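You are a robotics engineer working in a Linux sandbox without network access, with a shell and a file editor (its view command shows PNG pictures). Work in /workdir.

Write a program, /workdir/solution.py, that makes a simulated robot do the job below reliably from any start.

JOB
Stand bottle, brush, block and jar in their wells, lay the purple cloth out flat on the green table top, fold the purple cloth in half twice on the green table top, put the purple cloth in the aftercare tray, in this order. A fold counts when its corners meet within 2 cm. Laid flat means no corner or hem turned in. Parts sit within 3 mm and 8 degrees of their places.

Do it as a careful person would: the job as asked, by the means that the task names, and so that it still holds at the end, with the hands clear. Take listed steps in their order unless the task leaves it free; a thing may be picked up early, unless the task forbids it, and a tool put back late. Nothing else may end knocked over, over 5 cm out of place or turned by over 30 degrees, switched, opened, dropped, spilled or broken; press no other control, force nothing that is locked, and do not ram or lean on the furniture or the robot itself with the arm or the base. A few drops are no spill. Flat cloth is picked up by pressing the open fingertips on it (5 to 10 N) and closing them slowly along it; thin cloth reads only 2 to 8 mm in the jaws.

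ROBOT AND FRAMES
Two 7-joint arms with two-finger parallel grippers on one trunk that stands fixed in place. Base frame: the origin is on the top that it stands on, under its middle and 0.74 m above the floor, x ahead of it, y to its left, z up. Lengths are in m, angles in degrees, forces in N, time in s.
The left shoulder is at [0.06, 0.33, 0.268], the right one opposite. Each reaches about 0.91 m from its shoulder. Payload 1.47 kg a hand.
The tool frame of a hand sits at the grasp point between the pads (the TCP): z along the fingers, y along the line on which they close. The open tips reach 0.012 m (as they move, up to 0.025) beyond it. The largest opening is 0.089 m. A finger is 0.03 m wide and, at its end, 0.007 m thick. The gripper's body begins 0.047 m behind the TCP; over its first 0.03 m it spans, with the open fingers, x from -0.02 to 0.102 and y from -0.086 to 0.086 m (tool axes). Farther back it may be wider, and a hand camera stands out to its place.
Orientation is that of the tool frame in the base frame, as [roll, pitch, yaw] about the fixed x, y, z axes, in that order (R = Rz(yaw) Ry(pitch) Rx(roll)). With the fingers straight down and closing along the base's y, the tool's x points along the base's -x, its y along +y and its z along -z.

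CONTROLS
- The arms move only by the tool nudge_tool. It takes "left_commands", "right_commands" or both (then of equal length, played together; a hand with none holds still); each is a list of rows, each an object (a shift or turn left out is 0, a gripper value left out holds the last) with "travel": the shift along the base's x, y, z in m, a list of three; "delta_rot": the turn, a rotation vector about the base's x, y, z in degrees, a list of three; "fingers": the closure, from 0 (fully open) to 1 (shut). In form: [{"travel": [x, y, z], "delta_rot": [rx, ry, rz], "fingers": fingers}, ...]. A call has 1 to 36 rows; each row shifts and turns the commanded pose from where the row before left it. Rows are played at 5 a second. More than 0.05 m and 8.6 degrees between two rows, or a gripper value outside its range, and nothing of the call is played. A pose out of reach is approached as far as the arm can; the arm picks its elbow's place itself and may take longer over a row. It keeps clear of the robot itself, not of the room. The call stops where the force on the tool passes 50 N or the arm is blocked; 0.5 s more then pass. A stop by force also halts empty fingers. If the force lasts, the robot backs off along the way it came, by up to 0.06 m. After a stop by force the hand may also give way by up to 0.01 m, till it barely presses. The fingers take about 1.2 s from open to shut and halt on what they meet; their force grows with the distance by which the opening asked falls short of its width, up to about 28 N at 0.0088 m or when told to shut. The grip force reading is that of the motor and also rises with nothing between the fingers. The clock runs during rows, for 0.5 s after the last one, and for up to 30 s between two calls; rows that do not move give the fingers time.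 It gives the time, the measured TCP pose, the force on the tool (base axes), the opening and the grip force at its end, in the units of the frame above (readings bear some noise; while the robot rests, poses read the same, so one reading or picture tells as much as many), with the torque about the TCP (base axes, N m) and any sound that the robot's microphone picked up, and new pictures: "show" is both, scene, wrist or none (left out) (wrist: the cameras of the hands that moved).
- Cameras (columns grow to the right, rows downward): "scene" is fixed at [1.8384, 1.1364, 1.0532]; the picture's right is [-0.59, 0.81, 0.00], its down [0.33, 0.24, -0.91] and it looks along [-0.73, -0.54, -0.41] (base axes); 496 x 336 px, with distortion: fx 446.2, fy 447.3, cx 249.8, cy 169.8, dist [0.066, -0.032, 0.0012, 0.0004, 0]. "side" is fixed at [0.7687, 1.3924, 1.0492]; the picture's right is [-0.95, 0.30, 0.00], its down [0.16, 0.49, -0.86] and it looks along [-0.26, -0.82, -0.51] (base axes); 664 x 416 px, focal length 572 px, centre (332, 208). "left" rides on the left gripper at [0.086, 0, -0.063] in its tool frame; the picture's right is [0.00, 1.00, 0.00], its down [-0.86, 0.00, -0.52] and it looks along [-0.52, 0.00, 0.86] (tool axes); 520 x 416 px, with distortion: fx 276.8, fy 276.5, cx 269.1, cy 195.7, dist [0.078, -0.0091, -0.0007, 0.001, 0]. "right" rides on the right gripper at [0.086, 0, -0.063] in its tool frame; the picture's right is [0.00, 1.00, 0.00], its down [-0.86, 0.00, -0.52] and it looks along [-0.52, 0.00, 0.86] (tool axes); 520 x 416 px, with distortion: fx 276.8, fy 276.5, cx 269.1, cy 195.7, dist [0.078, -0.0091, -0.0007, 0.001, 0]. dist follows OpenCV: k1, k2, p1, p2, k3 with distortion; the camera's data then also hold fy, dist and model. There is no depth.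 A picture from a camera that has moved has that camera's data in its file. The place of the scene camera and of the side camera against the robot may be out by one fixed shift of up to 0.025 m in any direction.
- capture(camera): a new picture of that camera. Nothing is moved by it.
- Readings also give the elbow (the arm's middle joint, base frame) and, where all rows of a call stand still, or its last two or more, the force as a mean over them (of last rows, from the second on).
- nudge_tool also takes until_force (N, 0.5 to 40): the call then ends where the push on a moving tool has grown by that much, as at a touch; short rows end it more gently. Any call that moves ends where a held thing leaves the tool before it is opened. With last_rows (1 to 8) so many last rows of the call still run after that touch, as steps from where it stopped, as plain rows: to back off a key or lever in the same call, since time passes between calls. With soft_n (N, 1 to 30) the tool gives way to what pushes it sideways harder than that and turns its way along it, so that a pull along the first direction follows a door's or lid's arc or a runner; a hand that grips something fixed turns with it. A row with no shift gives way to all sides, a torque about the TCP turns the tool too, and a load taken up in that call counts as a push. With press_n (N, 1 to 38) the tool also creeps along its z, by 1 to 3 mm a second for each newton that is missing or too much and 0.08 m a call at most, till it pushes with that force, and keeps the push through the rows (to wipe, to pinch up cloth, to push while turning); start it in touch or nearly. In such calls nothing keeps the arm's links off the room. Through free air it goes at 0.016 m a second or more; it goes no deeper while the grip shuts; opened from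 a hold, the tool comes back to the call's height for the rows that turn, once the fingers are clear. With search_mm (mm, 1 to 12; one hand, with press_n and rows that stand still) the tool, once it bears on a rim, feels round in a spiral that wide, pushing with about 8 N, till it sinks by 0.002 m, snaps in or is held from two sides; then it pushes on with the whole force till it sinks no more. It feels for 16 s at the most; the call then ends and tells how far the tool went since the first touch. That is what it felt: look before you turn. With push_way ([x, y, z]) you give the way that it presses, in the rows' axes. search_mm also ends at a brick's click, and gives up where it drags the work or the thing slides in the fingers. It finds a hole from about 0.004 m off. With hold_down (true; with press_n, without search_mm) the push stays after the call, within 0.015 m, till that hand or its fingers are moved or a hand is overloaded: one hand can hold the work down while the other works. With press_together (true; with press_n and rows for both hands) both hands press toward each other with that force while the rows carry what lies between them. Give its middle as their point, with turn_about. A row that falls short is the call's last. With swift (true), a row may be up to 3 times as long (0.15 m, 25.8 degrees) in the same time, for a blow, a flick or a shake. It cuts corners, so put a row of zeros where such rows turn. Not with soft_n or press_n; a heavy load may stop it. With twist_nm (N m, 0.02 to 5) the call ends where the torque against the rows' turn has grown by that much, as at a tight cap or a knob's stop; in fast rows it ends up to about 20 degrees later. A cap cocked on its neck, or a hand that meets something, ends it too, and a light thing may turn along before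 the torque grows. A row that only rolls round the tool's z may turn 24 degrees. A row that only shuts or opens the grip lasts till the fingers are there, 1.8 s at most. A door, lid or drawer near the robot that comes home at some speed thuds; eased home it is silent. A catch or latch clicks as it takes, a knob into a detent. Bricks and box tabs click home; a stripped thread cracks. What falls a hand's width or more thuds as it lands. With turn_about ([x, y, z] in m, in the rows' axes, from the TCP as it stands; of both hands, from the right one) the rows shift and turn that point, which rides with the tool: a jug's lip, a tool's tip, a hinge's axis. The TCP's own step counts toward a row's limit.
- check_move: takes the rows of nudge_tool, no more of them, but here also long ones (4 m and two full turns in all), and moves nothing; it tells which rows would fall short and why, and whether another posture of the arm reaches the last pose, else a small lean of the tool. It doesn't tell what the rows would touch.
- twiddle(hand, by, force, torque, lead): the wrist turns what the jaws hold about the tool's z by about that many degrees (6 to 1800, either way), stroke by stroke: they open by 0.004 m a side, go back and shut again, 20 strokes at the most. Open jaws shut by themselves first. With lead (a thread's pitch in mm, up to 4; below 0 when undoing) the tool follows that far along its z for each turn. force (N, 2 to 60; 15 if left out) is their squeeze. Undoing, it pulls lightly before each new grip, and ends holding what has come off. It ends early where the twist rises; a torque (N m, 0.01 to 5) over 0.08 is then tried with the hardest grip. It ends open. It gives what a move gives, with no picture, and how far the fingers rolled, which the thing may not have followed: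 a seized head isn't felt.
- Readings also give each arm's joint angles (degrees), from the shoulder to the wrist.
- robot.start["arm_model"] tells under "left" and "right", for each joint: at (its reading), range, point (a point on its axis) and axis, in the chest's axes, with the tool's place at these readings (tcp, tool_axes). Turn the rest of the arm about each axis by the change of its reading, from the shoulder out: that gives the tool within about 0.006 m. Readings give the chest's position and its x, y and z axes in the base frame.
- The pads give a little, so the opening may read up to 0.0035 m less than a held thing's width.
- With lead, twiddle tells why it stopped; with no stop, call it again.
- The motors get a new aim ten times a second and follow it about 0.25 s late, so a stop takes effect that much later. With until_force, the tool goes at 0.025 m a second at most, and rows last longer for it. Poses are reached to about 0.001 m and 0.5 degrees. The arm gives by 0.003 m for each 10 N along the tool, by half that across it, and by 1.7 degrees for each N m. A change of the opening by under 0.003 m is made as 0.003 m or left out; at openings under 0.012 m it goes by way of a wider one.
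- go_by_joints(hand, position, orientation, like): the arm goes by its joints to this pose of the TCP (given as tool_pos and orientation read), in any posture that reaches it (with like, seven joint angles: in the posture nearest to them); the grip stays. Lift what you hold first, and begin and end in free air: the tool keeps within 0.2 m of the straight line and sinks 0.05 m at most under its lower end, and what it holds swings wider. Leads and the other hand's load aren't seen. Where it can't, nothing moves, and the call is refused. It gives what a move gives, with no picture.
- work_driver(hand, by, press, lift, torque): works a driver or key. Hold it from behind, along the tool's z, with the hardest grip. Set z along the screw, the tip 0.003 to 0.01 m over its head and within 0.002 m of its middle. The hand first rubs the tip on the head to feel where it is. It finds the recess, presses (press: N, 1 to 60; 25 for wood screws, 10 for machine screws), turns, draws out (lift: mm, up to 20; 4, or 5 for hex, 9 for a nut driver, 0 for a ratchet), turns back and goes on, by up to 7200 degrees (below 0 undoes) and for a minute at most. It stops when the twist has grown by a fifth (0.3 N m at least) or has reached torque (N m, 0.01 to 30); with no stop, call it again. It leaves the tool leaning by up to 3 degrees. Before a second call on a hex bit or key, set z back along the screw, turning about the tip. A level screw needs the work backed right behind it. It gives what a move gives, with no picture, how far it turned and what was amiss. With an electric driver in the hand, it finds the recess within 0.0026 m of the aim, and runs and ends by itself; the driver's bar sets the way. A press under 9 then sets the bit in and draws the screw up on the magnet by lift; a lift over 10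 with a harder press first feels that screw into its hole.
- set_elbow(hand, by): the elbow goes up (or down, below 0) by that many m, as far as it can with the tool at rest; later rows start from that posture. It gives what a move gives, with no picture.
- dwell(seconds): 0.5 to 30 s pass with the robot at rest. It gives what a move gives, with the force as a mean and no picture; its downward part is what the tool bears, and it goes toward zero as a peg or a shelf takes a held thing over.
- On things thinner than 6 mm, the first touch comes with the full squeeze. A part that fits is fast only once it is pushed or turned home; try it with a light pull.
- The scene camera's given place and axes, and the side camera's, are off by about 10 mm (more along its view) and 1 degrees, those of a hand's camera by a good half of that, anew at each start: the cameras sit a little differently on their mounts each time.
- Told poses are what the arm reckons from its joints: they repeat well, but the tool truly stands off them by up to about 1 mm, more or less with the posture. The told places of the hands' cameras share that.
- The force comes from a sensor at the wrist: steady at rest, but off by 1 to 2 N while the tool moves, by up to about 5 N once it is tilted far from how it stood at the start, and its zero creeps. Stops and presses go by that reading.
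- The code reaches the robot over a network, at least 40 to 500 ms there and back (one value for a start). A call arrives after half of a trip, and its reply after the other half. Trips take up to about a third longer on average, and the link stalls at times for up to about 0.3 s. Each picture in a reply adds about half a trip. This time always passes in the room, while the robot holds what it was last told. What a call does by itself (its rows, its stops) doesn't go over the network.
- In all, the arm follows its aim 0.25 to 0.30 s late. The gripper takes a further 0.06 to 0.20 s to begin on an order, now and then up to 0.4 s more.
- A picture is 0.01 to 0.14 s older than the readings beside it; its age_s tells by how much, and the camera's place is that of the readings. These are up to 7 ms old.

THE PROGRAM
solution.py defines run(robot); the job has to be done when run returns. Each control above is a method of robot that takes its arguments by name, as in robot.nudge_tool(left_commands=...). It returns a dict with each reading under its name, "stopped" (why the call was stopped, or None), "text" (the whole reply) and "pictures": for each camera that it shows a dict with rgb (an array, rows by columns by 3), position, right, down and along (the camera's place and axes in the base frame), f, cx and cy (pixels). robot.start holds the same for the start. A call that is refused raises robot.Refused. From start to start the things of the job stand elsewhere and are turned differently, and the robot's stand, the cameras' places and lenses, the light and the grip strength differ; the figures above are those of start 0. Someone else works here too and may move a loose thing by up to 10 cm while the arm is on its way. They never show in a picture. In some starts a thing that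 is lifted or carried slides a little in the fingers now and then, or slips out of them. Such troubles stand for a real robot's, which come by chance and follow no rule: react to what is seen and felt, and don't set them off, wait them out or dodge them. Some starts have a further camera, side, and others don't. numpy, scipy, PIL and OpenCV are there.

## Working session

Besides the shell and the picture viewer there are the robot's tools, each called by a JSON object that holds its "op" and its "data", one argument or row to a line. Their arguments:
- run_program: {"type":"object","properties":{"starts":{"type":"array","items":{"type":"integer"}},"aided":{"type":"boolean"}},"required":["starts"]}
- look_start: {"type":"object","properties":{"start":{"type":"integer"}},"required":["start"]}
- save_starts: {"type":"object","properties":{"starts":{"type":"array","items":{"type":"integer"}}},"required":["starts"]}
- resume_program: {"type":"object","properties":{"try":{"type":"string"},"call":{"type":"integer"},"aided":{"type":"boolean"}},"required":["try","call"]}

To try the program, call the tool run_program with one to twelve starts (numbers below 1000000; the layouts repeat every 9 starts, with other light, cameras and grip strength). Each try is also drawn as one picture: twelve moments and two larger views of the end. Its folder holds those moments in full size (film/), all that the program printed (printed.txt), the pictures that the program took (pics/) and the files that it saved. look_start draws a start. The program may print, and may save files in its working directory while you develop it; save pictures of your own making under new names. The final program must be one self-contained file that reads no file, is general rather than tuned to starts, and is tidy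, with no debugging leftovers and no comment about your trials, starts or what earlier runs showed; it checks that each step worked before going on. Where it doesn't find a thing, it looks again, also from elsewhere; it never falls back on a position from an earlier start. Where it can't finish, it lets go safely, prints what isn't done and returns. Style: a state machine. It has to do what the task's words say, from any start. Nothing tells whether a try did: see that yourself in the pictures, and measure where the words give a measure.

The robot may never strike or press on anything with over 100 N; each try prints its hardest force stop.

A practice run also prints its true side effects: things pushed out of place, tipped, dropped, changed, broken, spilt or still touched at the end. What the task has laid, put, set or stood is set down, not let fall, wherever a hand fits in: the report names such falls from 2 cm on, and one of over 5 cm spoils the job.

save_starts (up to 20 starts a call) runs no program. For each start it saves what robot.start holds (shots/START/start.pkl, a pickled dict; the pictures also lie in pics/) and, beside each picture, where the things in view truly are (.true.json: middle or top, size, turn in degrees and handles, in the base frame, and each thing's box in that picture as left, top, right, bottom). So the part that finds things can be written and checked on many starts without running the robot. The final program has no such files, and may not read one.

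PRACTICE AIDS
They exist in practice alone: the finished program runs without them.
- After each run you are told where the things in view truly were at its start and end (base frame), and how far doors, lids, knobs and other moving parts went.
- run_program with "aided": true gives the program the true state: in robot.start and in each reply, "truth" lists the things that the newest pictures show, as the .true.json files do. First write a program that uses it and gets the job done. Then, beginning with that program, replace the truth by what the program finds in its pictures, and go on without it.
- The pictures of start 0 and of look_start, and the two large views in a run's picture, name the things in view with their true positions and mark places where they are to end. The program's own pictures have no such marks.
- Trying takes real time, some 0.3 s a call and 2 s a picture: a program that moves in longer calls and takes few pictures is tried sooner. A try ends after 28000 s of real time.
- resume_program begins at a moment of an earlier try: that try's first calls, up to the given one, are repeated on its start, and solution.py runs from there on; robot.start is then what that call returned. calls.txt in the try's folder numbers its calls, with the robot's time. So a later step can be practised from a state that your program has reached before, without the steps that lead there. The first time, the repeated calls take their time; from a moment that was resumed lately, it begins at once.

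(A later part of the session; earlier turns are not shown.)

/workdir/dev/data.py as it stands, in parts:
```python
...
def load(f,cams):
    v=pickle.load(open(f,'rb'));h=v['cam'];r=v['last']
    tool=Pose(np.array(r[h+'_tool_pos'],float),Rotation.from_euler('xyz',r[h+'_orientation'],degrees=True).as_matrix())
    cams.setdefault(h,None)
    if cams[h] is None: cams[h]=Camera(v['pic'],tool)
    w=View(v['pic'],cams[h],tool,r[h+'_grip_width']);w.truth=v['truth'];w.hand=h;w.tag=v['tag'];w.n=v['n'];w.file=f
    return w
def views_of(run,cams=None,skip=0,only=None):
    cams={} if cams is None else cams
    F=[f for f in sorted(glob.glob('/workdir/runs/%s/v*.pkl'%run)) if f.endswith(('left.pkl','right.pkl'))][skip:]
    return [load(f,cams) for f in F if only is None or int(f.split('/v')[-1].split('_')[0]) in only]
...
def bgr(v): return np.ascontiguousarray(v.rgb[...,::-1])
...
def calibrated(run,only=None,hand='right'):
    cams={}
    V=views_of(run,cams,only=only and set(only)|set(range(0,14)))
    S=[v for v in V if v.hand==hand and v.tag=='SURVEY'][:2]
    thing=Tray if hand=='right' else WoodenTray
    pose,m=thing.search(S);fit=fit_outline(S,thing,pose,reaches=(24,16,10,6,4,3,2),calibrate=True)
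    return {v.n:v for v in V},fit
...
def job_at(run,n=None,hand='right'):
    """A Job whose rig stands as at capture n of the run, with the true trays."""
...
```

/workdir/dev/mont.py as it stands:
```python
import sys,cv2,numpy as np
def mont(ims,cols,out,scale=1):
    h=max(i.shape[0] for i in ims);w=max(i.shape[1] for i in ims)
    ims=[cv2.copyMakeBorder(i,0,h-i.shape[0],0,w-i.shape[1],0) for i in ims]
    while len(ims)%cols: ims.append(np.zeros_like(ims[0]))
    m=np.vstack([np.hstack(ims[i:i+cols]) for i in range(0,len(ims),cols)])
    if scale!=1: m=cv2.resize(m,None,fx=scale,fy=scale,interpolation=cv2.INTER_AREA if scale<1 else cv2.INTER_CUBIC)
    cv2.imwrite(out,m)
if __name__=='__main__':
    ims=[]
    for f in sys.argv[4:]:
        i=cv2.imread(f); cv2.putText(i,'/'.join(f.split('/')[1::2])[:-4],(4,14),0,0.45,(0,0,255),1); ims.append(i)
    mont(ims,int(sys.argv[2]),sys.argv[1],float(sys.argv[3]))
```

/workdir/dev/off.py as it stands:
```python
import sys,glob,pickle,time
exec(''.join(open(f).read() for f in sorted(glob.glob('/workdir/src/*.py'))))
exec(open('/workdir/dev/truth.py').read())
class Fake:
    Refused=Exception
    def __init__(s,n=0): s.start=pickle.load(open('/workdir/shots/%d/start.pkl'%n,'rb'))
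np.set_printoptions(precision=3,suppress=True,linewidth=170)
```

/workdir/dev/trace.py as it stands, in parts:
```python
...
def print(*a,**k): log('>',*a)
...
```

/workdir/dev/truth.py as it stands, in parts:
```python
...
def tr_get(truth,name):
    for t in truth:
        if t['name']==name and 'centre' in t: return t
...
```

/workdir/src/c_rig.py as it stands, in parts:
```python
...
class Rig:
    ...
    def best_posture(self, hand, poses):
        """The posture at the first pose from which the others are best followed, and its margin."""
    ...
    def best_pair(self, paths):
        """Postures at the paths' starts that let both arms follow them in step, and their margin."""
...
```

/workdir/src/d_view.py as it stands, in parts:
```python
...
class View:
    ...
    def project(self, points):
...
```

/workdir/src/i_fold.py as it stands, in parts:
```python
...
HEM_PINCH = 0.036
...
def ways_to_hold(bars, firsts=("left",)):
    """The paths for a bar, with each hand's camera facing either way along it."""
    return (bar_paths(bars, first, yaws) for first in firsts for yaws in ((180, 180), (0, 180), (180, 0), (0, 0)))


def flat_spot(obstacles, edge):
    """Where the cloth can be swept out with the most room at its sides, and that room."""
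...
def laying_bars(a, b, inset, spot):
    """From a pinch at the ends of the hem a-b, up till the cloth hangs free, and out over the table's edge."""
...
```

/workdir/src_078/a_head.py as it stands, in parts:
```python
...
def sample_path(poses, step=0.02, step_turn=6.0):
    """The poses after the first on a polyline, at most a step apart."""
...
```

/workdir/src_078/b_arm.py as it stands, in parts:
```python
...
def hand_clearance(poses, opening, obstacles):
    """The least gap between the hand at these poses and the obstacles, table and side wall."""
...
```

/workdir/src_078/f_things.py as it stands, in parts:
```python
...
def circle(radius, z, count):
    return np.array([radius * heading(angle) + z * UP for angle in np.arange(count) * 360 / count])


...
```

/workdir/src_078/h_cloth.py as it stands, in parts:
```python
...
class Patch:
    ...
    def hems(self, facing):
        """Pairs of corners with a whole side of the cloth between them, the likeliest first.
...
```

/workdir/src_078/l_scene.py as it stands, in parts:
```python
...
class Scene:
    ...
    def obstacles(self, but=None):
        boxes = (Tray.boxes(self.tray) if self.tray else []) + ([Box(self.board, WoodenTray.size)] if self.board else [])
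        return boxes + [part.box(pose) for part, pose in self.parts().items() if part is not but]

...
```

```bash
cd /workdir && sed -n 1,70p src/c_rig.py; cat dev/log.py dev/truth.py dev/trace.py; cat dev/cl.py dev/data.py dev/prep.py
```

```text
# ---------------------------------------------------------------- driving the robot

class Rig:
    """The robot with its commanded poses, and moves that are checked before they are made."""

    SAFE_MARGIN = 0.02
    HIGH = 0.17

    def __init__(self, robot):
        self.robot = robot
        self.reading = robot.start
        chest = Pose(np.array(robot.start["chest position"], float),
                     np.array(robot.start["chest axes"], float).T)
        self.arms = {h: Arm(robot.start["arm_model"][h], chest) for h in HANDS}
        self.aim = {h: self.pose(h) for h in HANDS}
        self.pressed = dict.fromkeys(HANDS, False)
        self.asked = dict.fromkeys(HANDS, MAX_OPENING)
        self.chance = np.random.default_rng(0)
        self.cameras = {h: Camera(robot.start["pictures"][h], self.pose(h)) for h in HANDS}

    def pose(self, hand):
        axes = Rotation.from_euler("xyz", self.reading[hand + "_orientation"], degrees=True)
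        return Pose(np.array(self.reading[hand + "_tool_pos"], float), axes.as_matrix())

    def joints(self, hand):
        return np.array([self.reading[hand + "_joint angles"]], float)

    def opening(self, hand):
        return float(self.reading[hand + "_grip_width"])

    def holds(self, hand):
        return self.opening(hand) > self.asked[hand] + 0.001

    def force(self, hand):
        return np.array(self.reading[hand + "_force"], float)

    def other_balls(self, hand):
        other = HANDS[1 - HANDS.index(hand)]
        return self.arms[other].balls(self.joints(other))[0]

    def look(self, hand):
        picture = self.robot.capture(camera=hand)["pictures"][hand]
        return View(picture, self.cameras[hand], self.pose(hand), self.opening(hand))

    def play(self, rows, **options):
        """Play rows, given for each hand; return why the robot stopped early, if it did."""
        length = max(map(len, rows.values()))
        for first in range(0, length, 36):
            chunk = {h: (r + [{}] * length)[first:min(first + 36, length)] for h, r in rows.items()}
            self.reading = self.robot.nudge_tool(
                **{h + "_commands": r for h, r in chunk.items()}, **options)
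            for hand, played in chunk.items():
                aim = self.aim[hand]
                for row in played:
                    aim = Pose(aim.p + row.get("travel", 0), turn(row.get("delta_rot", 0 * UP), 1) @ aim.R)
                    if "fingers" in row:
                        self.asked[hand] = (1 - row["fingers"]) * MAX_OPENING
                now = self.pose(hand)
                astray = np.linalg.norm(aim.p - now.p) > 0.008 or np.linalg.norm(aim.turn_to(now)) > 3
                pressing = bool(self.reading["stopped"]) or "press_n" in options
                self.aim[hand] = now if pressing or astray or self.pressed[hand] else aim
                self.pressed[hand] = pressing
            if self.reading["stopped"]:
                return self.reading["stopped"]
        return None

    def rows(self, paths, speed):
        """Rows that take the hands through their waypoints in step, easing in and out."""
        paths = {h: [self.aim[h]] + list(path) for h, path in paths.items()}
        legs = len(next(iter(paths.values()))) - 1
import pickle,time,sys
LOG=open('log.txt','w')
def log(*a):
    LOG.write(" ".join(map(str,a))+"\n");LOG.flush()
class Logged:
    def __init__(s,robot):
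        s._r=robot;s.start=dict(robot.start);s.Refused=robot.Refused;s.truth=robot.start.get('truth');s.n=0;s.last=robot.start;s.tag=''
        if 'arm_model' not in s.start or 'left' not in s.start['pictures'] or 'right' not in s.start['pictures']:
            s.start['pictures']={h:robot.capture(camera=h)['pictures'][h] for h in HANDS}
            s.start['arm_model']=pickle.load(open('/workdir/shots/0/start.pkl','rb'))['arm_model']
    def __getattr__(s,name):
        def call(**k):
            s.n+=1
            try: r=getattr(s._r,name)(**k)
            except s.Refused as e:
                log('  REFUSED',name,e,{a:np.round(b,3).tolist() for a,b in k.items() if a in('position','like')}); raise
            s.truth=r.get('truth') or s.truth
            if 'time_s' in r: s.last=r
            if name=='capture':
                pickle.dump(dict(pic=r['pictures'][k['camera']],cam=k['camera'],truth=s.truth,last={a:b for a,b in s.last.items() if a not in('pictures','text')},tag=s.tag,n=s.n),open('v%03d_%s.pkl'%(s.n,k['camera']),'wb'))
                log('  #%d capture'%s.n,k['camera'],s.tag)
            elif name=='check_move': log('  check',r['text'][:300])
            else:
                hs=[k['hand']] if 'hand' in k else [h for h in HANDS if h+'_commands' in k]
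                o={a:b for a,b in k.items() if a not in('left_commands','right_commands','position','orientation','hand','like')}
                log('  #%d %.0fs %s'%(s.n,r['time_s'],name[:5]),o or '',*['%s p%s F%s w%.4f q%s'%(h[0],r[h+'_tool_pos'],r[h+'_force'],r[h+'_grip_width'],[round(x) for x in r[h+'_joint angles']]) for h in hs],('STOP '+r['stopped'].split(';')[0]) if r['stopped'] else '',r['text'].split('time_s')[0].strip() if not r['stopped'] else '',*[l for l in r['text'].split('\n') if 'sound' in l or 'heard' in l])
            return r
        return call
NAMES={'bottle':'chain wash bottle','brush':'chain brush','block':'buffing block','jar':'polish jar'}
def tr_get(truth,name):
    for t in truth:
        if t['name']==name and 'centre' in t: return t
def tr_pose(truth,name):
    t=tr_get(truth,NAMES.get(name,name))
    if t is None: return None
    return Pose(np.array([*t['centre'][:2],t['foot_top_z'][0]]),turn(UP,t['yaw']-90))
# dev wrapper: logs states, prints and calls into log.txt
import builtins,traceback
np.set_printoptions(precision=4,suppress=True,linewidth=200)
def print(*a,**k): log('>',*a)
_step=Job.step
def step(self,state):
    self.rig.robot.tag=state.name;t=time.process_time()
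    log('STATE',state.name,self.rig.reading.get('time_s'),'n',self.rig.robot.n)
    if state.name in PAR.get('stop',()): return State.DONE
    r=_step(self,state)
    T=self.rig.robot.truth;c=T and tr_get(T,'purple cloth')
    if c and state.name in('FIND_CLOTH','CHECK_TRAY'):
        C=np.array(c['own_corners']);D=np.linalg.norm(C[:,None]-C,axis=-1)
        log('> TRUE cloth',(C*1000).round().astype(int).tolist(),'dist',(D[np.triu_indices(4,1)]*1000).round().astype(int).tolist(),{k:v for k,v in c.items() if 'open' in k})
    if time.process_time()-t>3: log('  cpu %.1f'%(time.process_time()-t))
    return r
Job.step=step
def run(robot):
    try: Job(Logged(robot)).run()
    except Exception: log(traceback.format_exc())
_seat=Scene.well_in_view
def well_in_view(self,view,part,held):
    r=_seat(self,view,part,held);T=LOGGED[0].truth
    if T and tr_pose(T,part.name) and tr_pose(T,'aftercare tray'):
        t=tr_pose(T,part.name).p-part.seat(tr_pose(T,'aftercare tray')).p
        log('> TRUE',part.name,'err of held-seat (mm)',(1e3*((held.p-r.p)-t)).round(1))
    return r
Scene.well_in_view=well_in_view
LOGGED=[]
def run(robot):
    try: LOGGED.append(Logged(robot));j=Job(LOGGED[0]);j.steps_done=PAR.get('folds',-1)+1;j.run()
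    except Exception: log(traceback.format_exc())
_play=Rig.play
def play(self,rows,**o):
    r=_play(self,rows,**o)
    if self.robot.tag in PAR.get('film',()) and min(self.pose(h).p[2] for h in rows)<PAR.get('filmz',0.1):
        for h in rows: self.robot.capture(camera=h)
        c=self.robot.truth and tr_get(self.robot.truth,'purple cloth')
        if c: log('  corners',(np.array(c['own_corners'])*1000).round().astype(int).tolist())
    return r
Rig.play=play
def run(robot):
    try:
        LOGGED.append(Logged(robot));j=Job(LOGGED[0]);j.steps_done=PAR.get('folds',-1)+1
        if 'begin' not in PAR: return j.run()
        d=pickle.load(open('/workdir/tmp/prep_%s.pkl'%__import__('re').search(r'start(\d+)',__import__('os').getcwd())[1],'rb'))
        for h in HANDS: j.rig.cameras[h].mount,j.rig.cameras[h].tint=d[h][:2];j.rig.cameras[h].seat=Pose(*d[h][4:])
        j.scene.board=Pose(*d['left'][2:4]);j.scene.tray=Pose(*d['right'][2:4]);j.scene.edge=0.544
        T=LOGGED[0].truth or []
        j.scene.tray=tr_pose(T,'aftercare tray') or j.scene.tray;j.scene.board=tr_pose(T,'wooden tray') or j.scene.board
        if 'PART' not in PAR['begin']: j.scene.seated=set(PARTS);j.expected=np.array(PAR.get('at',(0.36,-0.11,0)))
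        state=State[PAR['begin']]
        while state is not State.DONE: state=j.step(state)
    except Exception: log(traceback.format_exc())
# cl.py RUN... : rectified top views of every FIND_CLOTH capture
exec(open('/workdir/dev/data.py').read())
def top(v,x0=0.14,x1=0.58,y0=-0.36,y1=0.08,res=0.00115,z=0.002):
    xs=np.arange(x1,x0,-res);ys=np.arange(y1,y0,-res)
    P=np.stack(np.broadcast_arrays(xs[:,None],ys[None,:],z),-1);px=v.project(P).astype(np.float32)
    im=cv2.remap(bgr(v),px[...,0],px[...,1],cv2.INTER_CUBIC)
    c=v.truth and tr_get(v.truth,'purple cloth')
    if c:
        for p in c['own_corners']: cv2.circle(im,(int((y1-p[1])/res),int((x1-p[0])/res)),4,(0,255,255),1)
    return im
if __name__=='__main__':
    ims=[]
    for a in sys.argv[1:]:
        run,_,ns=a.partition(':');V,fit=calibrated(run)
        for n,v in V.items():
            if (str(n) in ns.split(',')) if ns else (v.tag=='FIND_CLOTH' and v.hand=='right'):
                im=top(v);cv2.putText(im,'%s #%d'%(run,n),(3,14),0,0.45,(0,0,0),1);ims.append(im)
    while len(ims)%4: ims.append(ims[0]*0)
    cv2.imwrite('/workdir/tmp/m.png',np.vstack([np.hstack(ims[i:i+4]) for i in range(0,len(ims),4)]))
exec(open('/workdir/dev/off.py').read())
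sys.path.insert(0,'/workdir/dev')
from mont import mont
def load(f,cams):
    v=pickle.load(open(f,'rb'));h=v['cam'];r=v['last']
    tool=Pose(np.array(r[h+'_tool_pos'],float),Rotation.from_euler('xyz',r[h+'_orientation'],degrees=True).as_matrix())
    cams.setdefault(h,None)
    if cams[h] is None: cams[h]=Camera(v['pic'],tool)
    w=View(v['pic'],cams[h],tool,r[h+'_grip_width']);w.truth=v['truth'];w.hand=h;w.tag=v['tag'];w.n=v['n'];w.file=f
    return w
def views_of(run,cams=None,skip=0,only=None):
    cams={} if cams is None else cams
    F=[f for f in sorted(glob.glob('/workdir/runs/%s/v*.pkl'%run)) if f.endswith(('left.pkl','right.pkl'))][skip:]
    return [load(f,cams) for f in F if only is None or int(f.split('/v')[-1].split('_')[0]) in only]
def labim(v):
    C={TABLE:(0,110,0),PALE:(230,230,230),DARK:(70,70,70),PURPLE:(200,0,160),PINK:(180,130,255),WOOD:(30,100,170),GOLD:(0,230,255),TEAL:(200,200,0),BLUE:(255,80,0),HIDDEN:(0,0,0)}
    im=np.zeros(v.rgb.shape,np.uint8)
    for k,c in C.items(): im[v.labels==k]=c
    return im
def bgr(v): return np.ascontiguousarray(v.rgb[...,::-1])
def draw(v,thing,pose,im=None,col=(0,0,255),S=1):
    if im is None: im=cv2.resize(bgr(v),None,fx=S,fy=S,interpolation=cv2.INTER_CUBIC)
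    for pts,px,n,c in thing.outline(v,pose):
        for p in px: cv2.circle(im,tuple(((p+0.5)*S-0.5).round().astype(int)),0 if S<3 else 1,col,-1)
    return im
def perr(pose,truth,per=360): return np.r_[(pose.p-truth.p)[:2]*1000,wrap(bearing(pose.R[:,0])-bearing(truth.R[:,0]),per)].round(1)
def calibrated(run,only=None,hand='right'):
    cams={}
    V=views_of(run,cams,only=only and set(only)|set(range(0,14)))
    S=[v for v in V if v.hand==hand and v.tag=='SURVEY'][:2]
    thing=Tray if hand=='right' else WoodenTray
    pose,m=thing.search(S);fit=fit_outline(S,thing,pose,reaches=(24,16,10,6,4,3,2),calibrate=True)
    return {v.n:v for v in V},fit
def draw_borne(v,thing,pose,im,S=2,reach=3):
    for pts,px,n,c in thing.outline(v,pose):
        off,st=find_edges(v,px,n,reach,c)
        for p,o,s in zip(px,off,st):
            col=(0,200,0) if abs(o)<1.2 and s>0.025 else (0,0,255) if s>0.025 else (255,0,0)
            cv2.circle(im,tuple(((p+0.5)*S-0.5).round().astype(int)),1,col,-1)
    return im
def big(v,S=2): return cv2.resize(bgr(v),None,fx=S,fy=S,interpolation=cv2.INTER_CUBIC)
def draw_patch(v,c,S=2,z=0.002):
    im=big(v,S)
    for p in v.project(c.outline+z*UP)[::2]: cv2.circle(im,tuple(((p+0.5)*S-0.5).round().astype(int)),1,(0,0,255),-1)
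    for p in v.project(c.corners+z*UP): cv2.circle(im,tuple(((p+0.5)*S-0.5).round().astype(int)),6,(0,255,255),1)
    return im
def job_at(run,n=None,hand='right'):
    """A Job whose rig stands as at capture n of the run, with the true trays."""
    F=sorted(glob.glob('/workdir/runs/%s/v*.pkl'%run))
    f=F[-1] if n is None else [f for f in F if int(f.split('/v')[-1].split('_')[0])==n][0]
    d=pickle.load(open(f,'rb'));j=Job(Fake(0));j.rig.reading=d['last'];j.rig.aim={h:j.rig.pose(h) for h in HANDS}
    for g in F[:F.index(f)+1]:
        T=pickle.load(open(g,'rb'))['truth'] or []
        j.scene.tray=tr_pose(T,'aftercare tray') or j.scene.tray
        for t in T:
            if 'tray' in t['name'] and t['name']!='aftercare tray' and 'centre' in t: j.scene.board=tr_pose(T,t['name'])
    j.scene.seated=set(PARTS);j.scene.edge=0.544
    j.view=load(f,{});j.cloth=Patch.seen_in(j.view)
    return j
# prep.py RUN.. : what a resumed job needs (camera mounts, tints, trays) -> tmp/prep_START.pkl
exec(open('/workdir/dev/data.py').read())
for run in sys.argv[1:]:
    V=views_of(run,only=set(range(24)));out={}
    for hand,thing in (('left',WoodenTray),('right',Tray)):
        S=[v for v in V if v.hand==hand and v.tag=='SURVEY'][:2]
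        p=calibrate_on(S,thing);out[hand]=(S[0].camera.mount,S[0].camera.tint,p.p,p.R,S[0].camera.seat.p,S[0].camera.seat.R)
    pickle.dump(out,open('/workdir/tmp/prep_%s.pkl'%run.split('start')[1],'wb'))
```

```bash
cd /workdir && cat src/d_view.py; grep -n "" runs/081_start80/log.txt | grep -E "STATE|cloth|hems|pinched" | sed -n 20,80p | cut -c1-220
```

```text
# ---------------------------------------------------------------- pictures

# Colours, as bits so that they can be joined, and their log(R/G), log(B/G) against the table's.
TABLE, PALE, DARK, PURPLE, PINK, WOOD, GOLD, TEAL, BLUE, HIDDEN = (1 << k for k in range(10))
GREY = PALE | DARK
TINTS = ((TABLE, (0.0, 0.0)), (TABLE, (-0.1, -0.04)), (PALE, (0.15, 0.04)), (PALE, (0.13, 0.16)),
         (PURPLE, (0.38, 0.47)), (PINK, (0.54, 0.2)), (WOOD, (0.39, -0.27)), (WOOD, (0.6, -0.55)),
         (GOLD, (0.2, -0.4)), (GOLD, (0.35, -0.9)), (TEAL, (-0.45, 0.15)), (BLUE, (0.0, 0.27)))


class Camera:
    """A hand's camera: its told seat in the tool frame, the correction to it, and the table's tint."""

    def __init__(self, picture, tool):
        axes = np.array([picture["right"], picture["down"], picture["along"]], float).T
        told = Pose(np.array(picture["position"], float), Rotation.from_matrix(axes).as_matrix())
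        self.seat = tool.inverse() @ told
        self.mount = np.zeros(6)
        self.tint = None

    def over(self, point, height, yaw, tilt=31.0):
        """The hand pose that shows the point clear of the fingers, from `height` above the table."""
        R = hand_axes(yaw, tilt)
        along = R @ self.seat.R @ (0, -0.17, 1)
        return Pose(at_height(point, 0) + along * height / along[2] - R @ self.seat.p, R)


class View:
    """A hand camera's picture, with a colour label for each pixel."""

    def __init__(self, picture, camera, tool, opening):
        self.rgb = np.asarray(picture["rgb"])
        self.camera, self.tool, self.opening = camera, tool, opening
        self.focal = np.array([picture["f"], picture.get("fy", picture["f"])], float)
        self.centre = np.array([picture["cx"], picture["cy"]], float)
        self.lens = np.array(picture.get("dist", [0.0] * 5), float)
        self.smooth = cv2.GaussianBlur(self.rgb.astype(np.float32), (0, 0), 0.8)
        self.tint, self.colour, fingers = self.colours()
        self.labels = np.where(fingers, HIDDEN, self.colour)

    @property
    def pose(self):
        return self.tool @ self.camera.seat.nudged(self.camera.mount)

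    def project(self, points):
        local = self.pose.local(points)
        depth = np.maximum(local[..., 2], 1e-3)
        x, y = np.clip(local[..., 0] / depth, -9, 9), np.clip(local[..., 1] / depth, -9, 9)
        k1, k2, p1, p2, k3 = self.lens
        r2 = x * x + y * y
        near = np.minimum(r2, 2.0)
        gain = 1 + near * (k1 + near * (k2 + near * k3))
        bent = np.stack([x * gain + 2 * p1 * x * y + p2 * (r2 + 2 * x * x),
                         y * gain + p1 * (r2 + 2 * y * y) + 2 * p2 * x * y], -1)
        return bent * self.focal + self.centre

    def on_plane(self, pixels, z):
        """Where the rays through these pixels meet the level plane at height z."""
        matrix = np.array([[self.focal[0], 0, self.centre[0]], [0, self.focal[1], self.centre[1]], UP])
        flat = cv2.undistortPoints(np.asarray(pixels, float).reshape(-1, 1, 2), matrix, self.lens)[:, 0]
        rays = np.c_[flat, np.ones(len(flat))] @ self.pose.R.T
        return self.pose.p + rays * ((z - self.pose.p[2]) / np.minimum(rays[:, 2], -1e-3))[:, None]

    def label_at(self, pixels):
        column, row = np.round(pixels[..., 0]).astype(int), np.round(pixels[..., 1]).astype(int)
        height, width = self.labels.shape
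        inside = (column >= 0) & (column < width) & (row >= 0) & (row < height)
        return np.where(inside, self.labels[row.clip(0, height - 1), column.clip(0, width - 1)], HIDDEN)

    def without(self, bodies):
        """This view with the convex bodies, each given by points, counted as hiding what is behind."""
        hidden = np.zeros(self.labels.shape, np.uint8)
        for points in bodies:
            points = points[self.pose.local(points)[:, 2] > 0.01]
            if len(points):
                cv2.fillConvexPoly(hidden, cv2.convexHull(self.project(points).astype(np.int32)), 1)
        view = copy.copy(self)
        view.labels = np.where(cv2.dilate(hidden, np.ones((5, 5))) > 0, HIDDEN, self.labels)
        return view

    def between_fingers(self):
        """This view for a thing in the hand, which the fingers do not hide."""
        view = copy.copy(self)
        view.labels = self.colour
        return view

    def colours(self):
        logs = np.log(self.smooth + 6)
        tint, light = logs[..., (0, 2)] - logs[..., 1:2], logs[..., 1]
        if self.camera.tint is None:
            self.camera.tint = self.table_tint(tint, light)
        tint = tint - self.camera.tint
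        nearest = np.argmin([((tint - typical) ** 2).sum(-1) for _, typical in TINTS], 0)
        labels = np.array([label for label, _ in TINTS])[nearest]
        labels[(labels == TABLE) & (self.smooth[..., 0] > 246)] = PALE
        lit = (labels == TABLE) & (light > np.median(light) - 0.6)
        usual = np.median(light[lit]) if lit.mean() > 0.02 else np.median(light)
        slate = np.linalg.norm(tint - (0.13, 0.16), axis=-1) < 0.07
        labels[(labels == PALE) & (light < usual - np.where(slate, 0.35, 0.7))] = DARK
        labels[(labels & (PINK | PURPLE) > 0) & (light < usual - 0.9) & (tint.sum(-1) < 0.65)] = DARK
        return tint, labels, self.fingers(light < usual - 1.0)

    def table_tint(self, tint, light):
        """The greenest common tint among the bright pixels that show the table's plane."""
        grid = block_points(np.linspace(*TABLE_X, 70), np.linspace(*TABLE_Y, 90), (0,))
        column, row = np.round(self.project(grid)).astype(int).T
        seen = (column >= 0) & (column < light.shape[1]) & (row >= 0) & (row < light.shape[0])
        samples = tint[row[seen], column[seen]][light[row[seen], column[seen]] > np.median(light) - 0.3]
        usual = np.median(samples[samples[:, 0] <= np.percentile(samples[:, 0], 25)], 0)
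        for reach in (0.1, 0.07, 0.07):
            usual = np.median(samples[np.linalg.norm(samples - usual, axis=1) < reach], 0)
        return usual

    def fingers(self, black):
        """The pixels that the hand's own fingers hide."""
        half, tip = self.opening / 2, tip_reach(self.opening)
        zone = np.zeros(black.shape, np.uint8)
        for side in (-1, 1):
            pad = block_points((-0.016, 0.016), (half, half + 0.009), (tip,))
            root = block_points((-0.016, 0.016), (half, half + 0.035), (tip - 0.04, tip - 0.07))
            corners = self.project(self.tool.apply(np.vstack([pad, root]) * (1, side, 1)))
            cv2.fillConvexPoly(zone, cv2.convexHull(corners.astype(np.int32)), 1)
        core = cv2.erode(zone, np.ones((25, 25))) > 0
        rim = (cv2.dilate(zone, np.ones((31, 31))) > 0) & black
        return cv2.dilate((core | rim).astype(np.uint8), np.ones((7, 7))) > 0


142:STATE SEAT_PART 179.0 n 78
155:STATE CHECK_PART 206.2 n 84
158:STATE FIND_PARTS 206.2 n 85
165:STATE FIND_CLOTH 210.0 n 87
178:> cloth [[0.207, 0.1441], [0.4666, 0.1603], [0.4671, 0.327], [0.1983, 0.2986]] [0.26   0.1667 0.2702 0.1548] 0.598
179:> TRUE cloth [[447, 180, 1], [468, 328, 3], [196, 300, 1], [207, 143, 7]] dist [149, 278, 243, 273, 320, 157] {'lies_open': 0.61}
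180:STATE MAKE_ROOM 224.5 n 97
191:STATE DRAW_CLOTH 244.2 n 106
199:> pinched [0.0016]
203:STATE FIND_CLOTH 266.7 n 114
209:> cloth [[0.3305, -0.2754], [0.4999, -0.1628], [0.4549, 0.0054], [0.1941, -0.0789]] [0.2034 0.1741 0.2741 0.2392] 0.743
210:> hems [(np.float64(0.012), [0.193, -0.081], [0.457, 0.004])]
211:> TRUE cloth [[429, -112, 1], [457, 7, 3], [192, -80, 1], [336, -221, 1]] dist [122, 239, 143, 279, 258, 202] {'lies_open': 0.77}
212:STATE LAY_FLAT 273.9 n 117
213:> hems [(np.float64(0.012), [0.193, -0.081], [0.457, 0.004])]
225:> pinched [0.0023, 0.0023]
230:STATE FIND_CLOTH 310.6 n 131
236:> cloth [[0.341, -0.2671], [0.5475, -0.2642], [0.5467, 0.0056], [0.3462, 0.0029]] [0.2065 0.2699 0.2005 0.2701] 0.742
237:> TRUE cloth [[341, -269, 4], [550, -269, -66], [551, 6, -67], [352, 0, 16]] dist [220, 353, 269, 275, 344, 216] {'lies_open': 0.8}
238:STATE PULL_BACK 318.1 n 134
251:STATE FIND_CLOTH 342.6 n 145
262:> cloth [[0.2489, -0.2666], [0.5226, -0.2733], [0.5291, 0.0012], [0.2664, 0.0081]] [0.2738 0.2745 0.2628 0.2753] 0.983
263:> hems [(np.float64(0.015), [0.523, -0.273], [0.249, -0.267]), (np.float64(0.022), [0.249, -0.267], [0.258, -0.0]), (np.float64(0.024), [0.529, 0.001], [0.523, -0.273])]
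264:> TRUE cloth [[249, -269, 4], [524, -276, 1], [531, 3, 1], [268, -1, 10]] dist [275, 392, 269, 279, 376, 263] {'lies_open': 1.0}
265:STATE LAY_FLAT 360.2 n 153
266:> hems [(np.float64(0.015), [0.523, -0.273], [0.249, -0.267]), (np.float64(0.022), [0.249, -0.267], [0.258, -0.0]), (np.float64(0.024), [0.529, 0.001], [0.523, -0.273])]
278:> pinched [0.0023, 0.0023]
284:STATE FIND_CLOTH 404.1 n 167
293:> cloth [[0.3541, -0.2695], [0.5471, -0.2617], [0.5487, 0.0094], [0.362, 0.006]] [0.1931 0.2711 0.1867 0.2756] 0.694
294:> TRUE cloth [[352, -271, 4], [547, -267, -80], [554, 9, -77], [363, -4, 10]] dist [212, 355, 267, 276, 333, 210] {'lies_open': 0.76}
295:STATE PULL_BACK 417.9 n 173
310:STATE FIND_CLOTH 452.8 n 186
321:> cloth [[0.2491, -0.2732], [0.5229, -0.2694], [0.5212, 0.004], [0.2587, 0.0037]] [0.2739 0.2735 0.2625 0.2771] 0.987
322:> hems [(np.float64(0.02), [0.521, -0.271], [0.249, -0.273]), (np.float64(0.023), [0.249, -0.273], [0.249, -0.006]), (np.float64(0.027), [0.521, 0.004], [0.521, -0.271])]
323:> TRUE cloth [[248, -274, 4], [524, -272, 2], [523, 6, 1], [260, -6, 9]] dist [276, 392, 268, 278, 375, 263] {'lies_open': 1.0}
324:STATE LAY_FLAT 469.7 n 194
325:> hems [(np.float64(0.02), [0.521, -0.271], [0.249, -0.273]), (np.float64(0.023), [0.249, -0.273], [0.249, -0.006]), (np.float64(0.027), [0.521, 0.004], [0.521, -0.271])]
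338:> pinched [0.0023, 0.0023]
344:STATE FIND_CLOTH 513.4 n 209
353:> cloth [[0.3427, -0.2684], [0.5495, -0.2626], [0.5474, 0.0099], [0.3524, 0.0072]] [0.2069 0.2726 0.195  0.2757] 0.737
354:> TRUE cloth [[340, -270, 4], [552, -268, -66], [550, 7, -69], [353, -3, 9]] dist [223, 355, 267, 275, 340, 212] {'lies_open': 0.8}
355:STATE PULL_BACK 527.2 n 215
369:STATE FIND_CLOTH 555.2 n 227
383:> cloth [[0.248, -0.2703], [0.5198, -0.273], [0.5254, 0.0014], [0.2625, 0.0064]] [0.2719 0.2744 0.263  0.2771] 0.987
384:> hems [(np.float64(0.019), [0.52, -0.273], [0.248, -0.27]), (np.float64(0.022), [0.248, -0.27], [0.253, -0.004]), (np.float64(0.027), [0.525, 0.001], [0.52, -0.273])]
385:> TRUE cloth [[247, -273, 4], [522, -275, 1], [527, 3, 1], [263, -5, 9]] dist [275, 393, 269, 278, 374, 264] {'lies_open': 1.0}
386:STATE LAY_FLAT 576.5 n 238
387:> hems [(np.float64(0.019), [0.52, -0.273], [0.248, -0.27]), (np.float64(0.022), [0.248, -0.27], [0.253, -0.004]), (np.float64(0.027), [0.525, 0.001], [0.52, -0.273])]
400:> pinched [0.0023, 0.0023]
406:STATE FIND_CLOTH 620.4 n 253
415:> cloth [[0.352, -0.2685], [0.5467, -0.2632], [0.5475, 0.0089], [0.364, 0.007]] [0.1948 0.272  0.1834 0.2758] 0.695
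416:> TRUE cloth [[351, -271, 4], [550, -268, -79], [548, 5, -81], [364, -3, 9]] dist [216, 350, 268, 273, 336, 205] {'lies_open': 0.76}
417:STATE PULL_BACK 634.7 n 259
432:STATE FIND_CLOTH 669.2 n 272
442:> cloth [[0.2494, -0.2714], [0.5233, -0.2689], [0.5241, 0.0057], [0.261, 0.0057]] [0.2738 0.2746 0.2631 0.2773] 0.989
443:> hems [(np.float64(0.018), [0.523, -0.269], [0.249, -0.271]), (np.float64(0.022), [0.249, -0.271], [0.252, -0.004]), (np.float64(0.027), [0.525, 0.004], [0.523, -0.269])]
444:> TRUE cloth [[249, -273, 4], [525, -271, 1], [526, 7, 1], [263, -5, 9]] dist [276, 394, 268, 278, 373, 263] {'lies_open': 1.0}
445:STATE LAY_FLAT 685.3 n 279
446:> hems [(np.float64(0.018), [0.523, -0.269], [0.249, -0.271]), (np.float64(0.022), [0.249, -0.271], [0.252, -0.004]), (np.float64(0.027), [0.525, 0.004], [0.523, -0.269])]
459:> pinched [0.0023, 0.0023]
465:STATE FIND_CLOTH 729.5 n 294
```

```bash
cd /workdir && cat > tmp/z.py <<'E'
exec(open('/workdir/dev/data.py').read())
V,fit=calibrated('081_start80',only=[133,134,152,153,172,173,193,194,214,215])
ims=[]
for n,v in V.items():
    if v.tag!='FIND_CLOTH' or n<130: continue
    c=tr_get(v.truth,'purple cloth');p=np.array(c['own_corners'][3]);px=v.project(p).astype(int)
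    x,y=np.clip(px[0]-40,0,440),np.clip(px[1]-40,0,336)
    im=cv2.resize(bgr(v)[y:y+80,x:x+80],None,fx=4,fy=4,interpolation=cv2.INTER_CUBIC)
    cv2.circle(im,tuple(((v.project(p)-(x,y))*4).astype(int)),3,(0,255,255),1);cv2.putText(im,str(n),(3,14),0,0.5,(0,0,0),1);ims.append(im)
print(len(ims))
cv2.imwrite('tmp/m.png',np.hstack(ims[:4]))
E
python3 tmp/z.py; grep -n "pair" runs/081_start80/log.txt | cut -c1-200 | head
```

```text
5
214:> pair 0.033554479653663566 {'left': array([ 57.3098,   0.5309,  13.3673, 125.4164,  -0.1524,  54.0694,  88.6816]), 'right': array([ 20.4005,   9.3419,  18.7365, 115.0902,  -3.602 ,  56.1093,  22.
239:> pair 0.02137694090079014 {'left': array([ 49.5706,  -0.3812,   0.3015, 126.4608,   0.0018,  53.9223, -39.0867]), 'right': array([  95.8303,   25.3587,  -96.9456,  126.8918, -150.5893,  -59.931 ,
267:> pair 0.034187799461991575 {'left': array([ 30.5467,  20.1163,   7.6515,  99.8659,  -3.0239,  60.219 , -52.1257]), 'right': array([ 148.9301,    1.2334, -140.3018,  127.1048,    0.9689,   53.8416
296:> pair 0.030587759106876028 {'left': array([ 45.5363,   1.3508,   2.6939, 124.4356,  -0.0789,  54.2169, 138.4342]), 'right': array([  86.6893,   49.5363, -102.5484,  127.9551, -129.5632,  -74.4033
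326:> pair 0.0326423258890407 {'left': array([ 40.2841,  18.5842,  -3.1383, 101.8905,   1.1601,  59.5582, -53.2228]), 'right': array([ 148.4186,    1.5007, -139.5491,  127.3247,    1.1994,   53.8167, 
356:> pair 0.0217236611199699 {'left': array([ 47.861 ,  -0.2495,   1.4325, 126.3082,   0.007 ,  53.9431, -40.1496]), 'right': array([  95.0144,   26.1319,  -96.2794,  126.46  , -149.7619,  -60.3452, 
388:> pair 0.034127800787190556 {'left': array([ 31.0825,  19.5362,   7.2425, 100.6763,  -2.7908,  59.9629, -51.8642]), 'right': array([ 149.116 ,    1.8789, -140.4893,  127.6741,    1.4749,   53.778 
418:> pair 0.0304219546348439 {'left': array([ 45.7623,   1.3707,   2.3574, 124.4117,  -0.0701,  54.2207, 137.8817]), 'right': array([  86.962 ,   49.667 , -102.7549,  128.1692, -129.5075,  -74.4713, 
447:> pair 0.03338796306384251 {'left': array([ 40.3388,  19.1497,  -3.529 , 101.0909,   1.3392,  59.8017, -54.0951]), 'right': array([ 148.7444,    0.9822, -139.5914,  126.8746,    0.7814,   53.8694,
477:> pair 0.021946645139057364 {'left': array([ 51.0584,  -0.0628,  -1.6025, 126.0916,  -0.0028,  53.973 , -40.4384]), 'right': array([  95.7309,   26.4687,  -97.3958,  127.0505, -149.4668,  -60.4241
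```

View /workdir/tmp/m.png

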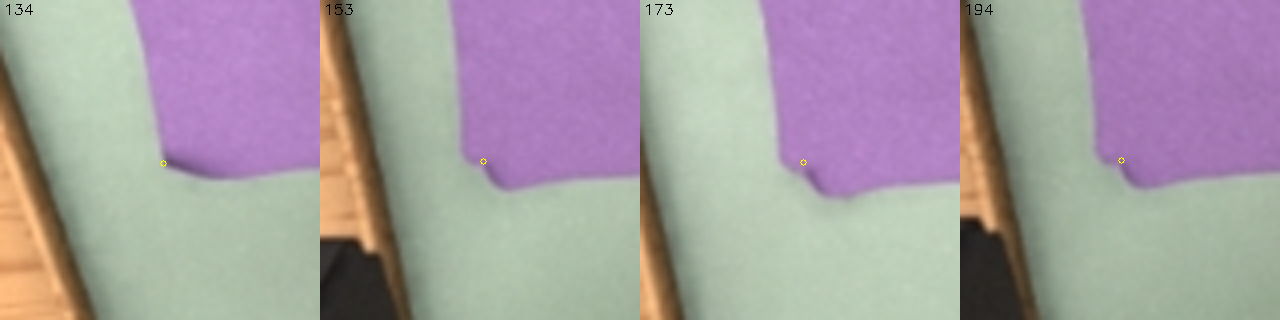

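```bash
cd /workdir && cat dev/off.py; grep -E "STATE|cloth|hems|pinched|pair|draw|spot" runs/081_start78/log.txt | sed -n '/FIND_CLOTH/,$p' | cut -c1-200 | head -32; ls runs/081_start78/*.pkl | tail -12
```

```text
import sys,glob,pickle,time
exec(''.join(open(f).read() for f in sorted(glob.glob('/workdir/src/*.py'))))
exec(open('/workdir/dev/truth.py').read())
class Fake:
    Refused=Exception
    def __init__(s,n=0): s.start=pickle.load(open('/workdir/shots/%d/start.pkl'%n,'rb'))
np.set_printoptions(precision=3,suppress=True,linewidth=170)
STATE FIND_CLOTH 210.9 n 84
> cloth [[0.2071, 0.1478], [0.4691, 0.1664], [0.4649, 0.3272], [0.1963, 0.2994]] [0.2626 0.1609 0.27   0.152 ] 0.594
> TRUE cloth [[455, 157, 1], [467, 328, 3], [196, 299, 1], [208, 145, 6]] dist [171, 295, 247, 273, 317, 155] {'lies_open': 0.61}
STATE MAKE_ROOM 221.6 n 91
> spot [ 0.3835 -0.13    0.    ] 0.0 -0.0049999999999999975
STATE DRAW_CLOTH 238.2 n 99
> spot [ 0.3742 -0.142   0.    ] -4.0 0.021033357576818956
> draw [0.3004 0.1994 0.    ] 0.0075713850130009 [ 0.3502 -0.2529  0.004 ]
> pinched [0.0004]
> DRAW_CLOTH: the fingers have not caught the cloth
STATE LET_GO 252.6 n 106
STATE LET_GO 253.2 n 107
STATE FIND_CLOTH 255.4 n 108
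> cloth [[0.21, 0.1769], [0.4556, 0.209], [0.4656, 0.3259], [0.1926, 0.3109]] [0.2477 0.1173 0.2733 0.1351] 0.473
> TRUE cloth [[447, 219, 4], [467, 326, 3], [192, 310, 1], [212, 173, 6]] dist [109, 271, 239, 275, 297, 139] {'lies_open': 0.49}
STATE MAKE_ROOM 257.7 n 110
> spot [ 0.3742 -0.142   0.    ] -4.0 0.022332001621063705
STATE DRAW_CLOTH 257.7 n 110
> spot [ 0.3742 -0.142   0.    ] -4.0 0.022332001621063705
> draw [0.2674 0.2095 0.    ] 0.008455297640868477 [ 0.3252 -0.2509  0.004 ]
> pinched [0.0027]
STATE FIND_CLOTH 279.2 n 118
> cloth [[0.27, -0.3015], [0.464, -0.1312], [0.4201, 0.0132], [0.1673, -0.0955]] [0.2581 0.1509 0.2752 0.2302] 0.736
> hems [(np.float64(0.013), [0.167, -0.096], [0.42, 0.013]), (np.float64(0.068), [0.298, -0.305], [0.167, -0.096]), (np.float64(0.07), [0.268, -0.3], [0.167, -0.096])]
> TRUE cloth [[352, -119, 1], [424, 15, 3], [167, -92, 1], [301, -298, 7]] dist [152, 187, 186, 278, 336, 246] {'lies_open': 0.77}
STATE LAY_FLAT 286.2 n 121
> hems [(np.float64(0.013), [0.167, -0.096], [0.42, 0.013]), (np.float64(0.068), [0.298, -0.305], [0.167, -0.096]), (np.float64(0.07), [0.268, -0.3], [0.167, -0.096])]
> pair 0.008 None
STATE LET_GO 286.2 n 121
STATE FIND_CLOTH 286.2 n 121
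> cloth [[0.2733, -0.3053], [0.4651, -0.1295], [0.4204, 0.0114], [0.1673, -0.095]] [0.2602 0.1478 0.2745 0.2355] 0.741
> hems [(np.float64(0.012), [0.167, -0.095], [0.42, 0.011]), (np.float64(0.059), [0.299, -0.308], [0.167, -0.095]), (np.float64(0.064), [0.273, -0.305], [0.167, -0.095])]
runs/081_start78/v091_left.pkl
runs/081_start78/v098_left.pkl
runs/081_start78/v099_left.pkl
runs/081_start78/v110_left.pkl
runs/081_start78/v121_right.pkl
runs/081_start78/v123_right.pkl
runs/081_start78/v125_right.pkl
runs/081_start78/v127_right.pkl
runs/081_start78/v129_right.pkl
runs/081_start78/v131_right.pkl
runs/081_start78/v133_right.pkl
runs/081_start78/v135_right.pkl
```

```bash
cd /workdir && python3 - <<'E'
import json,glob,numpy as np
for s in range(9):
    T={}
    for f in glob.glob('shots/%d/pics/*.true.json'%s):
        d=json.load(open(f));d=d if isinstance(d,list) else d.get('things',d)
        for t in d:
            if 'centre' in t or 'own_corners' in t: T[t['name']]=t
    out=[]
    for k in ('aftercare tray','wooden tray','chain wash bottle','chain brush','buffing block','polish jar'):
        t=T.get(k)
        out.append('%s(%.3f %.3f %4.0f)'%(k.split()[-1][:4],*t['centre'][:2],t['yaw']) if t else k+' ?')
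    c=T['purple cloth'];print(s,' '.join(out),(np.array(c['own_corners'])*1000).round().astype(int).tolist() if 'own_corners' in c else c.keys())
E
```

```text
0 tray(0.339 -0.394   86) tray(0.228 0.145   85) bott(0.187 -0.213  103) brus(0.267 -0.153   98) bloc(0.357 -0.254  100) jar(0.466 -0.193   91) [[457, 168, 1], [467, 328, 3], [196, 300, 1], [206, 143, 7]]
1 tray(0.288 -0.376   89) tray(0.299 0.153   81) bott(0.164 -0.109  126) brus(0.238 -0.128   94) bloc(0.415 -0.167   61) jar(0.486 -0.286   66) [[458, 135, 26], [464, 327, 3], [195, 302, 1], [205, 142, 7]]
2 tray(0.357 -0.382   88) tray(0.245 0.144   82) bott(0.359 -0.160   76) brus(0.260 -0.176   77) bloc(0.353 -0.112  113) jar(0.442 -0.112   86) [[453, 169, 1], [467, 329, 3], [196, 301, 1], [205, 143, 7]]
3 tray(0.369 -0.384   89) tray(0.303 0.222   91) bott(0.346 -0.156  124) brus(0.200 -0.131   78) bloc(0.333 -0.235   71) jar(0.481 -0.157   67) [[459, 182, 6], [465, 319, 23], [198, 301, 6], [205, 143, 7]]
4 tray(0.339 -0.390   84) tray(0.271 0.138   94) bott(0.207 -0.148   53) brus(0.245 -0.201  113) bloc(0.321 -0.172   81) jar(0.432 -0.148  116) [[452, 190, 9], [468, 327, 3], [196, 300, 1], [204, 144, 7]]
5 tray(0.379 -0.384   90) tray(0.338 0.216   93) bott(0.257 -0.120  106) brus(0.313 -0.132  110) bloc(0.405 -0.221   89) jar(0.464 -0.135  109) [[463, 172, 6], [462, 318, 6], [196, 299, 8], [204, 143, 7]]
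6 tray(0.378 -0.396   88) tray(0.277 0.115   70) bott(0.306 -0.148   52) brus(0.245 -0.127   65) bloc(0.349 -0.235  117) jar(0.416 -0.135   98) [[455, 157, 1], [467, 328, 3], [196, 299, 1], [208, 145, 6]]
7 tray(0.372 -0.402   93) tray(0.262 0.129   84) bott(0.273 -0.257   66) brus(0.230 -0.166   57) bloc(0.356 -0.131   54) jar(0.493 -0.118  116) [[443, 186, 3], [467, 327, 3], [196, 299, 1], [204, 145, 7]]
8 tray(0.301 -0.399   85) tray(0.272 0.119  103) bott(0.176 -0.230   62) brus(0.257 -0.221   96) bloc(0.328 -0.251   90) jar(0.472 -0.190  129) [[447, 180, 1], [468, 328, 3], [196, 300, 1], [207, 143, 7]]
```

```bash
cd /workdir && cat > tmp/z.py <<'E'
exec(open('/workdir/dev/data.py').read())
V=views_of('081_start78',only=[91,99,110,121])
ims=[cv2.resize(bgr(v),None,fx=0.75,fy=0.75,interpolation=cv2.INTER_AREA) for v in V]
cv2.imwrite('tmp/m.png',np.hstack(ims))
j=job_at('081_start78',121);rig,scene=j.rig,j.scene
spot,_=flat_spot(scene.obstacles(),scene.edge)
a,b=j.cloth.hems(j.trailing)[0]
for inset in (0.004,0.015,0.03):
  for paths in ways_to_hold(laying_bars(a,b,inset,spot)):
    print(inset,[round(hand_clearance(sample_path(p),HEM_PINCH,scene.obstacles()),4) for p in paths.values()],rig.best_pair(paths)[1],[round(rig.best_posture(h,p)[1],4) for h,p in paths.items()])
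E
python3 tmp/z.py
```

```text
hems [(np.float64(0.013), [0.162, -0.104], [0.417, 0.009]), (np.float64(0.065), [0.295, -0.315], [0.162, -0.104]), (np.float64(0.068), [0.264, -0.311], [0.162, -0.104])]
0.004 [np.float64(0.0042), np.float64(0.0204)] -0.02483904370072611 [-0.0429, -0.0248]
0.004 [np.float64(0.0042), np.float64(0.0204)] -0.02483904370072611 [-0.0145, -0.0248]
0.004 [np.float64(0.0042), np.float64(0.0204)] -0.011613120465643945 [-0.0429, -0.0116]
0.004 [np.float64(0.0042), np.float64(0.0204)] -0.011613120465643945 [-0.0145, -0.0116]
0.015 [np.float64(0.012), np.float64(0.0258)] -0.02801534939063612 [-0.0468, -0.028]
0.015 [np.float64(0.012), np.float64(0.0258)] -0.02801534939063612 [-0.0205, -0.028]
0.015 [np.float64(0.012), np.float64(0.0258)] -0.00850790063318127 [-0.0468, -0.0066]
0.015 [np.float64(0.012), np.float64(0.0258)] -0.006527412671409993 [-0.0205, -0.0066]
0.03 [np.float64(0.0277), np.float64(0.0332)] -0.026870932098173227 [-0.0511, -0.0269]
0.03 [np.float64(0.0277), np.float64(0.0332)] -0.026870932098173227 [-0.0286, -0.0269]
0.03 [np.float64(0.0277), np.float64(0.0332)] -0.022815572471247908 [-0.0511, -0.0023]
0.03 [np.float64(0.0277), np.float64(0.0332)] -0.0022121825763821157 [-0.0286, -0.0023]
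```

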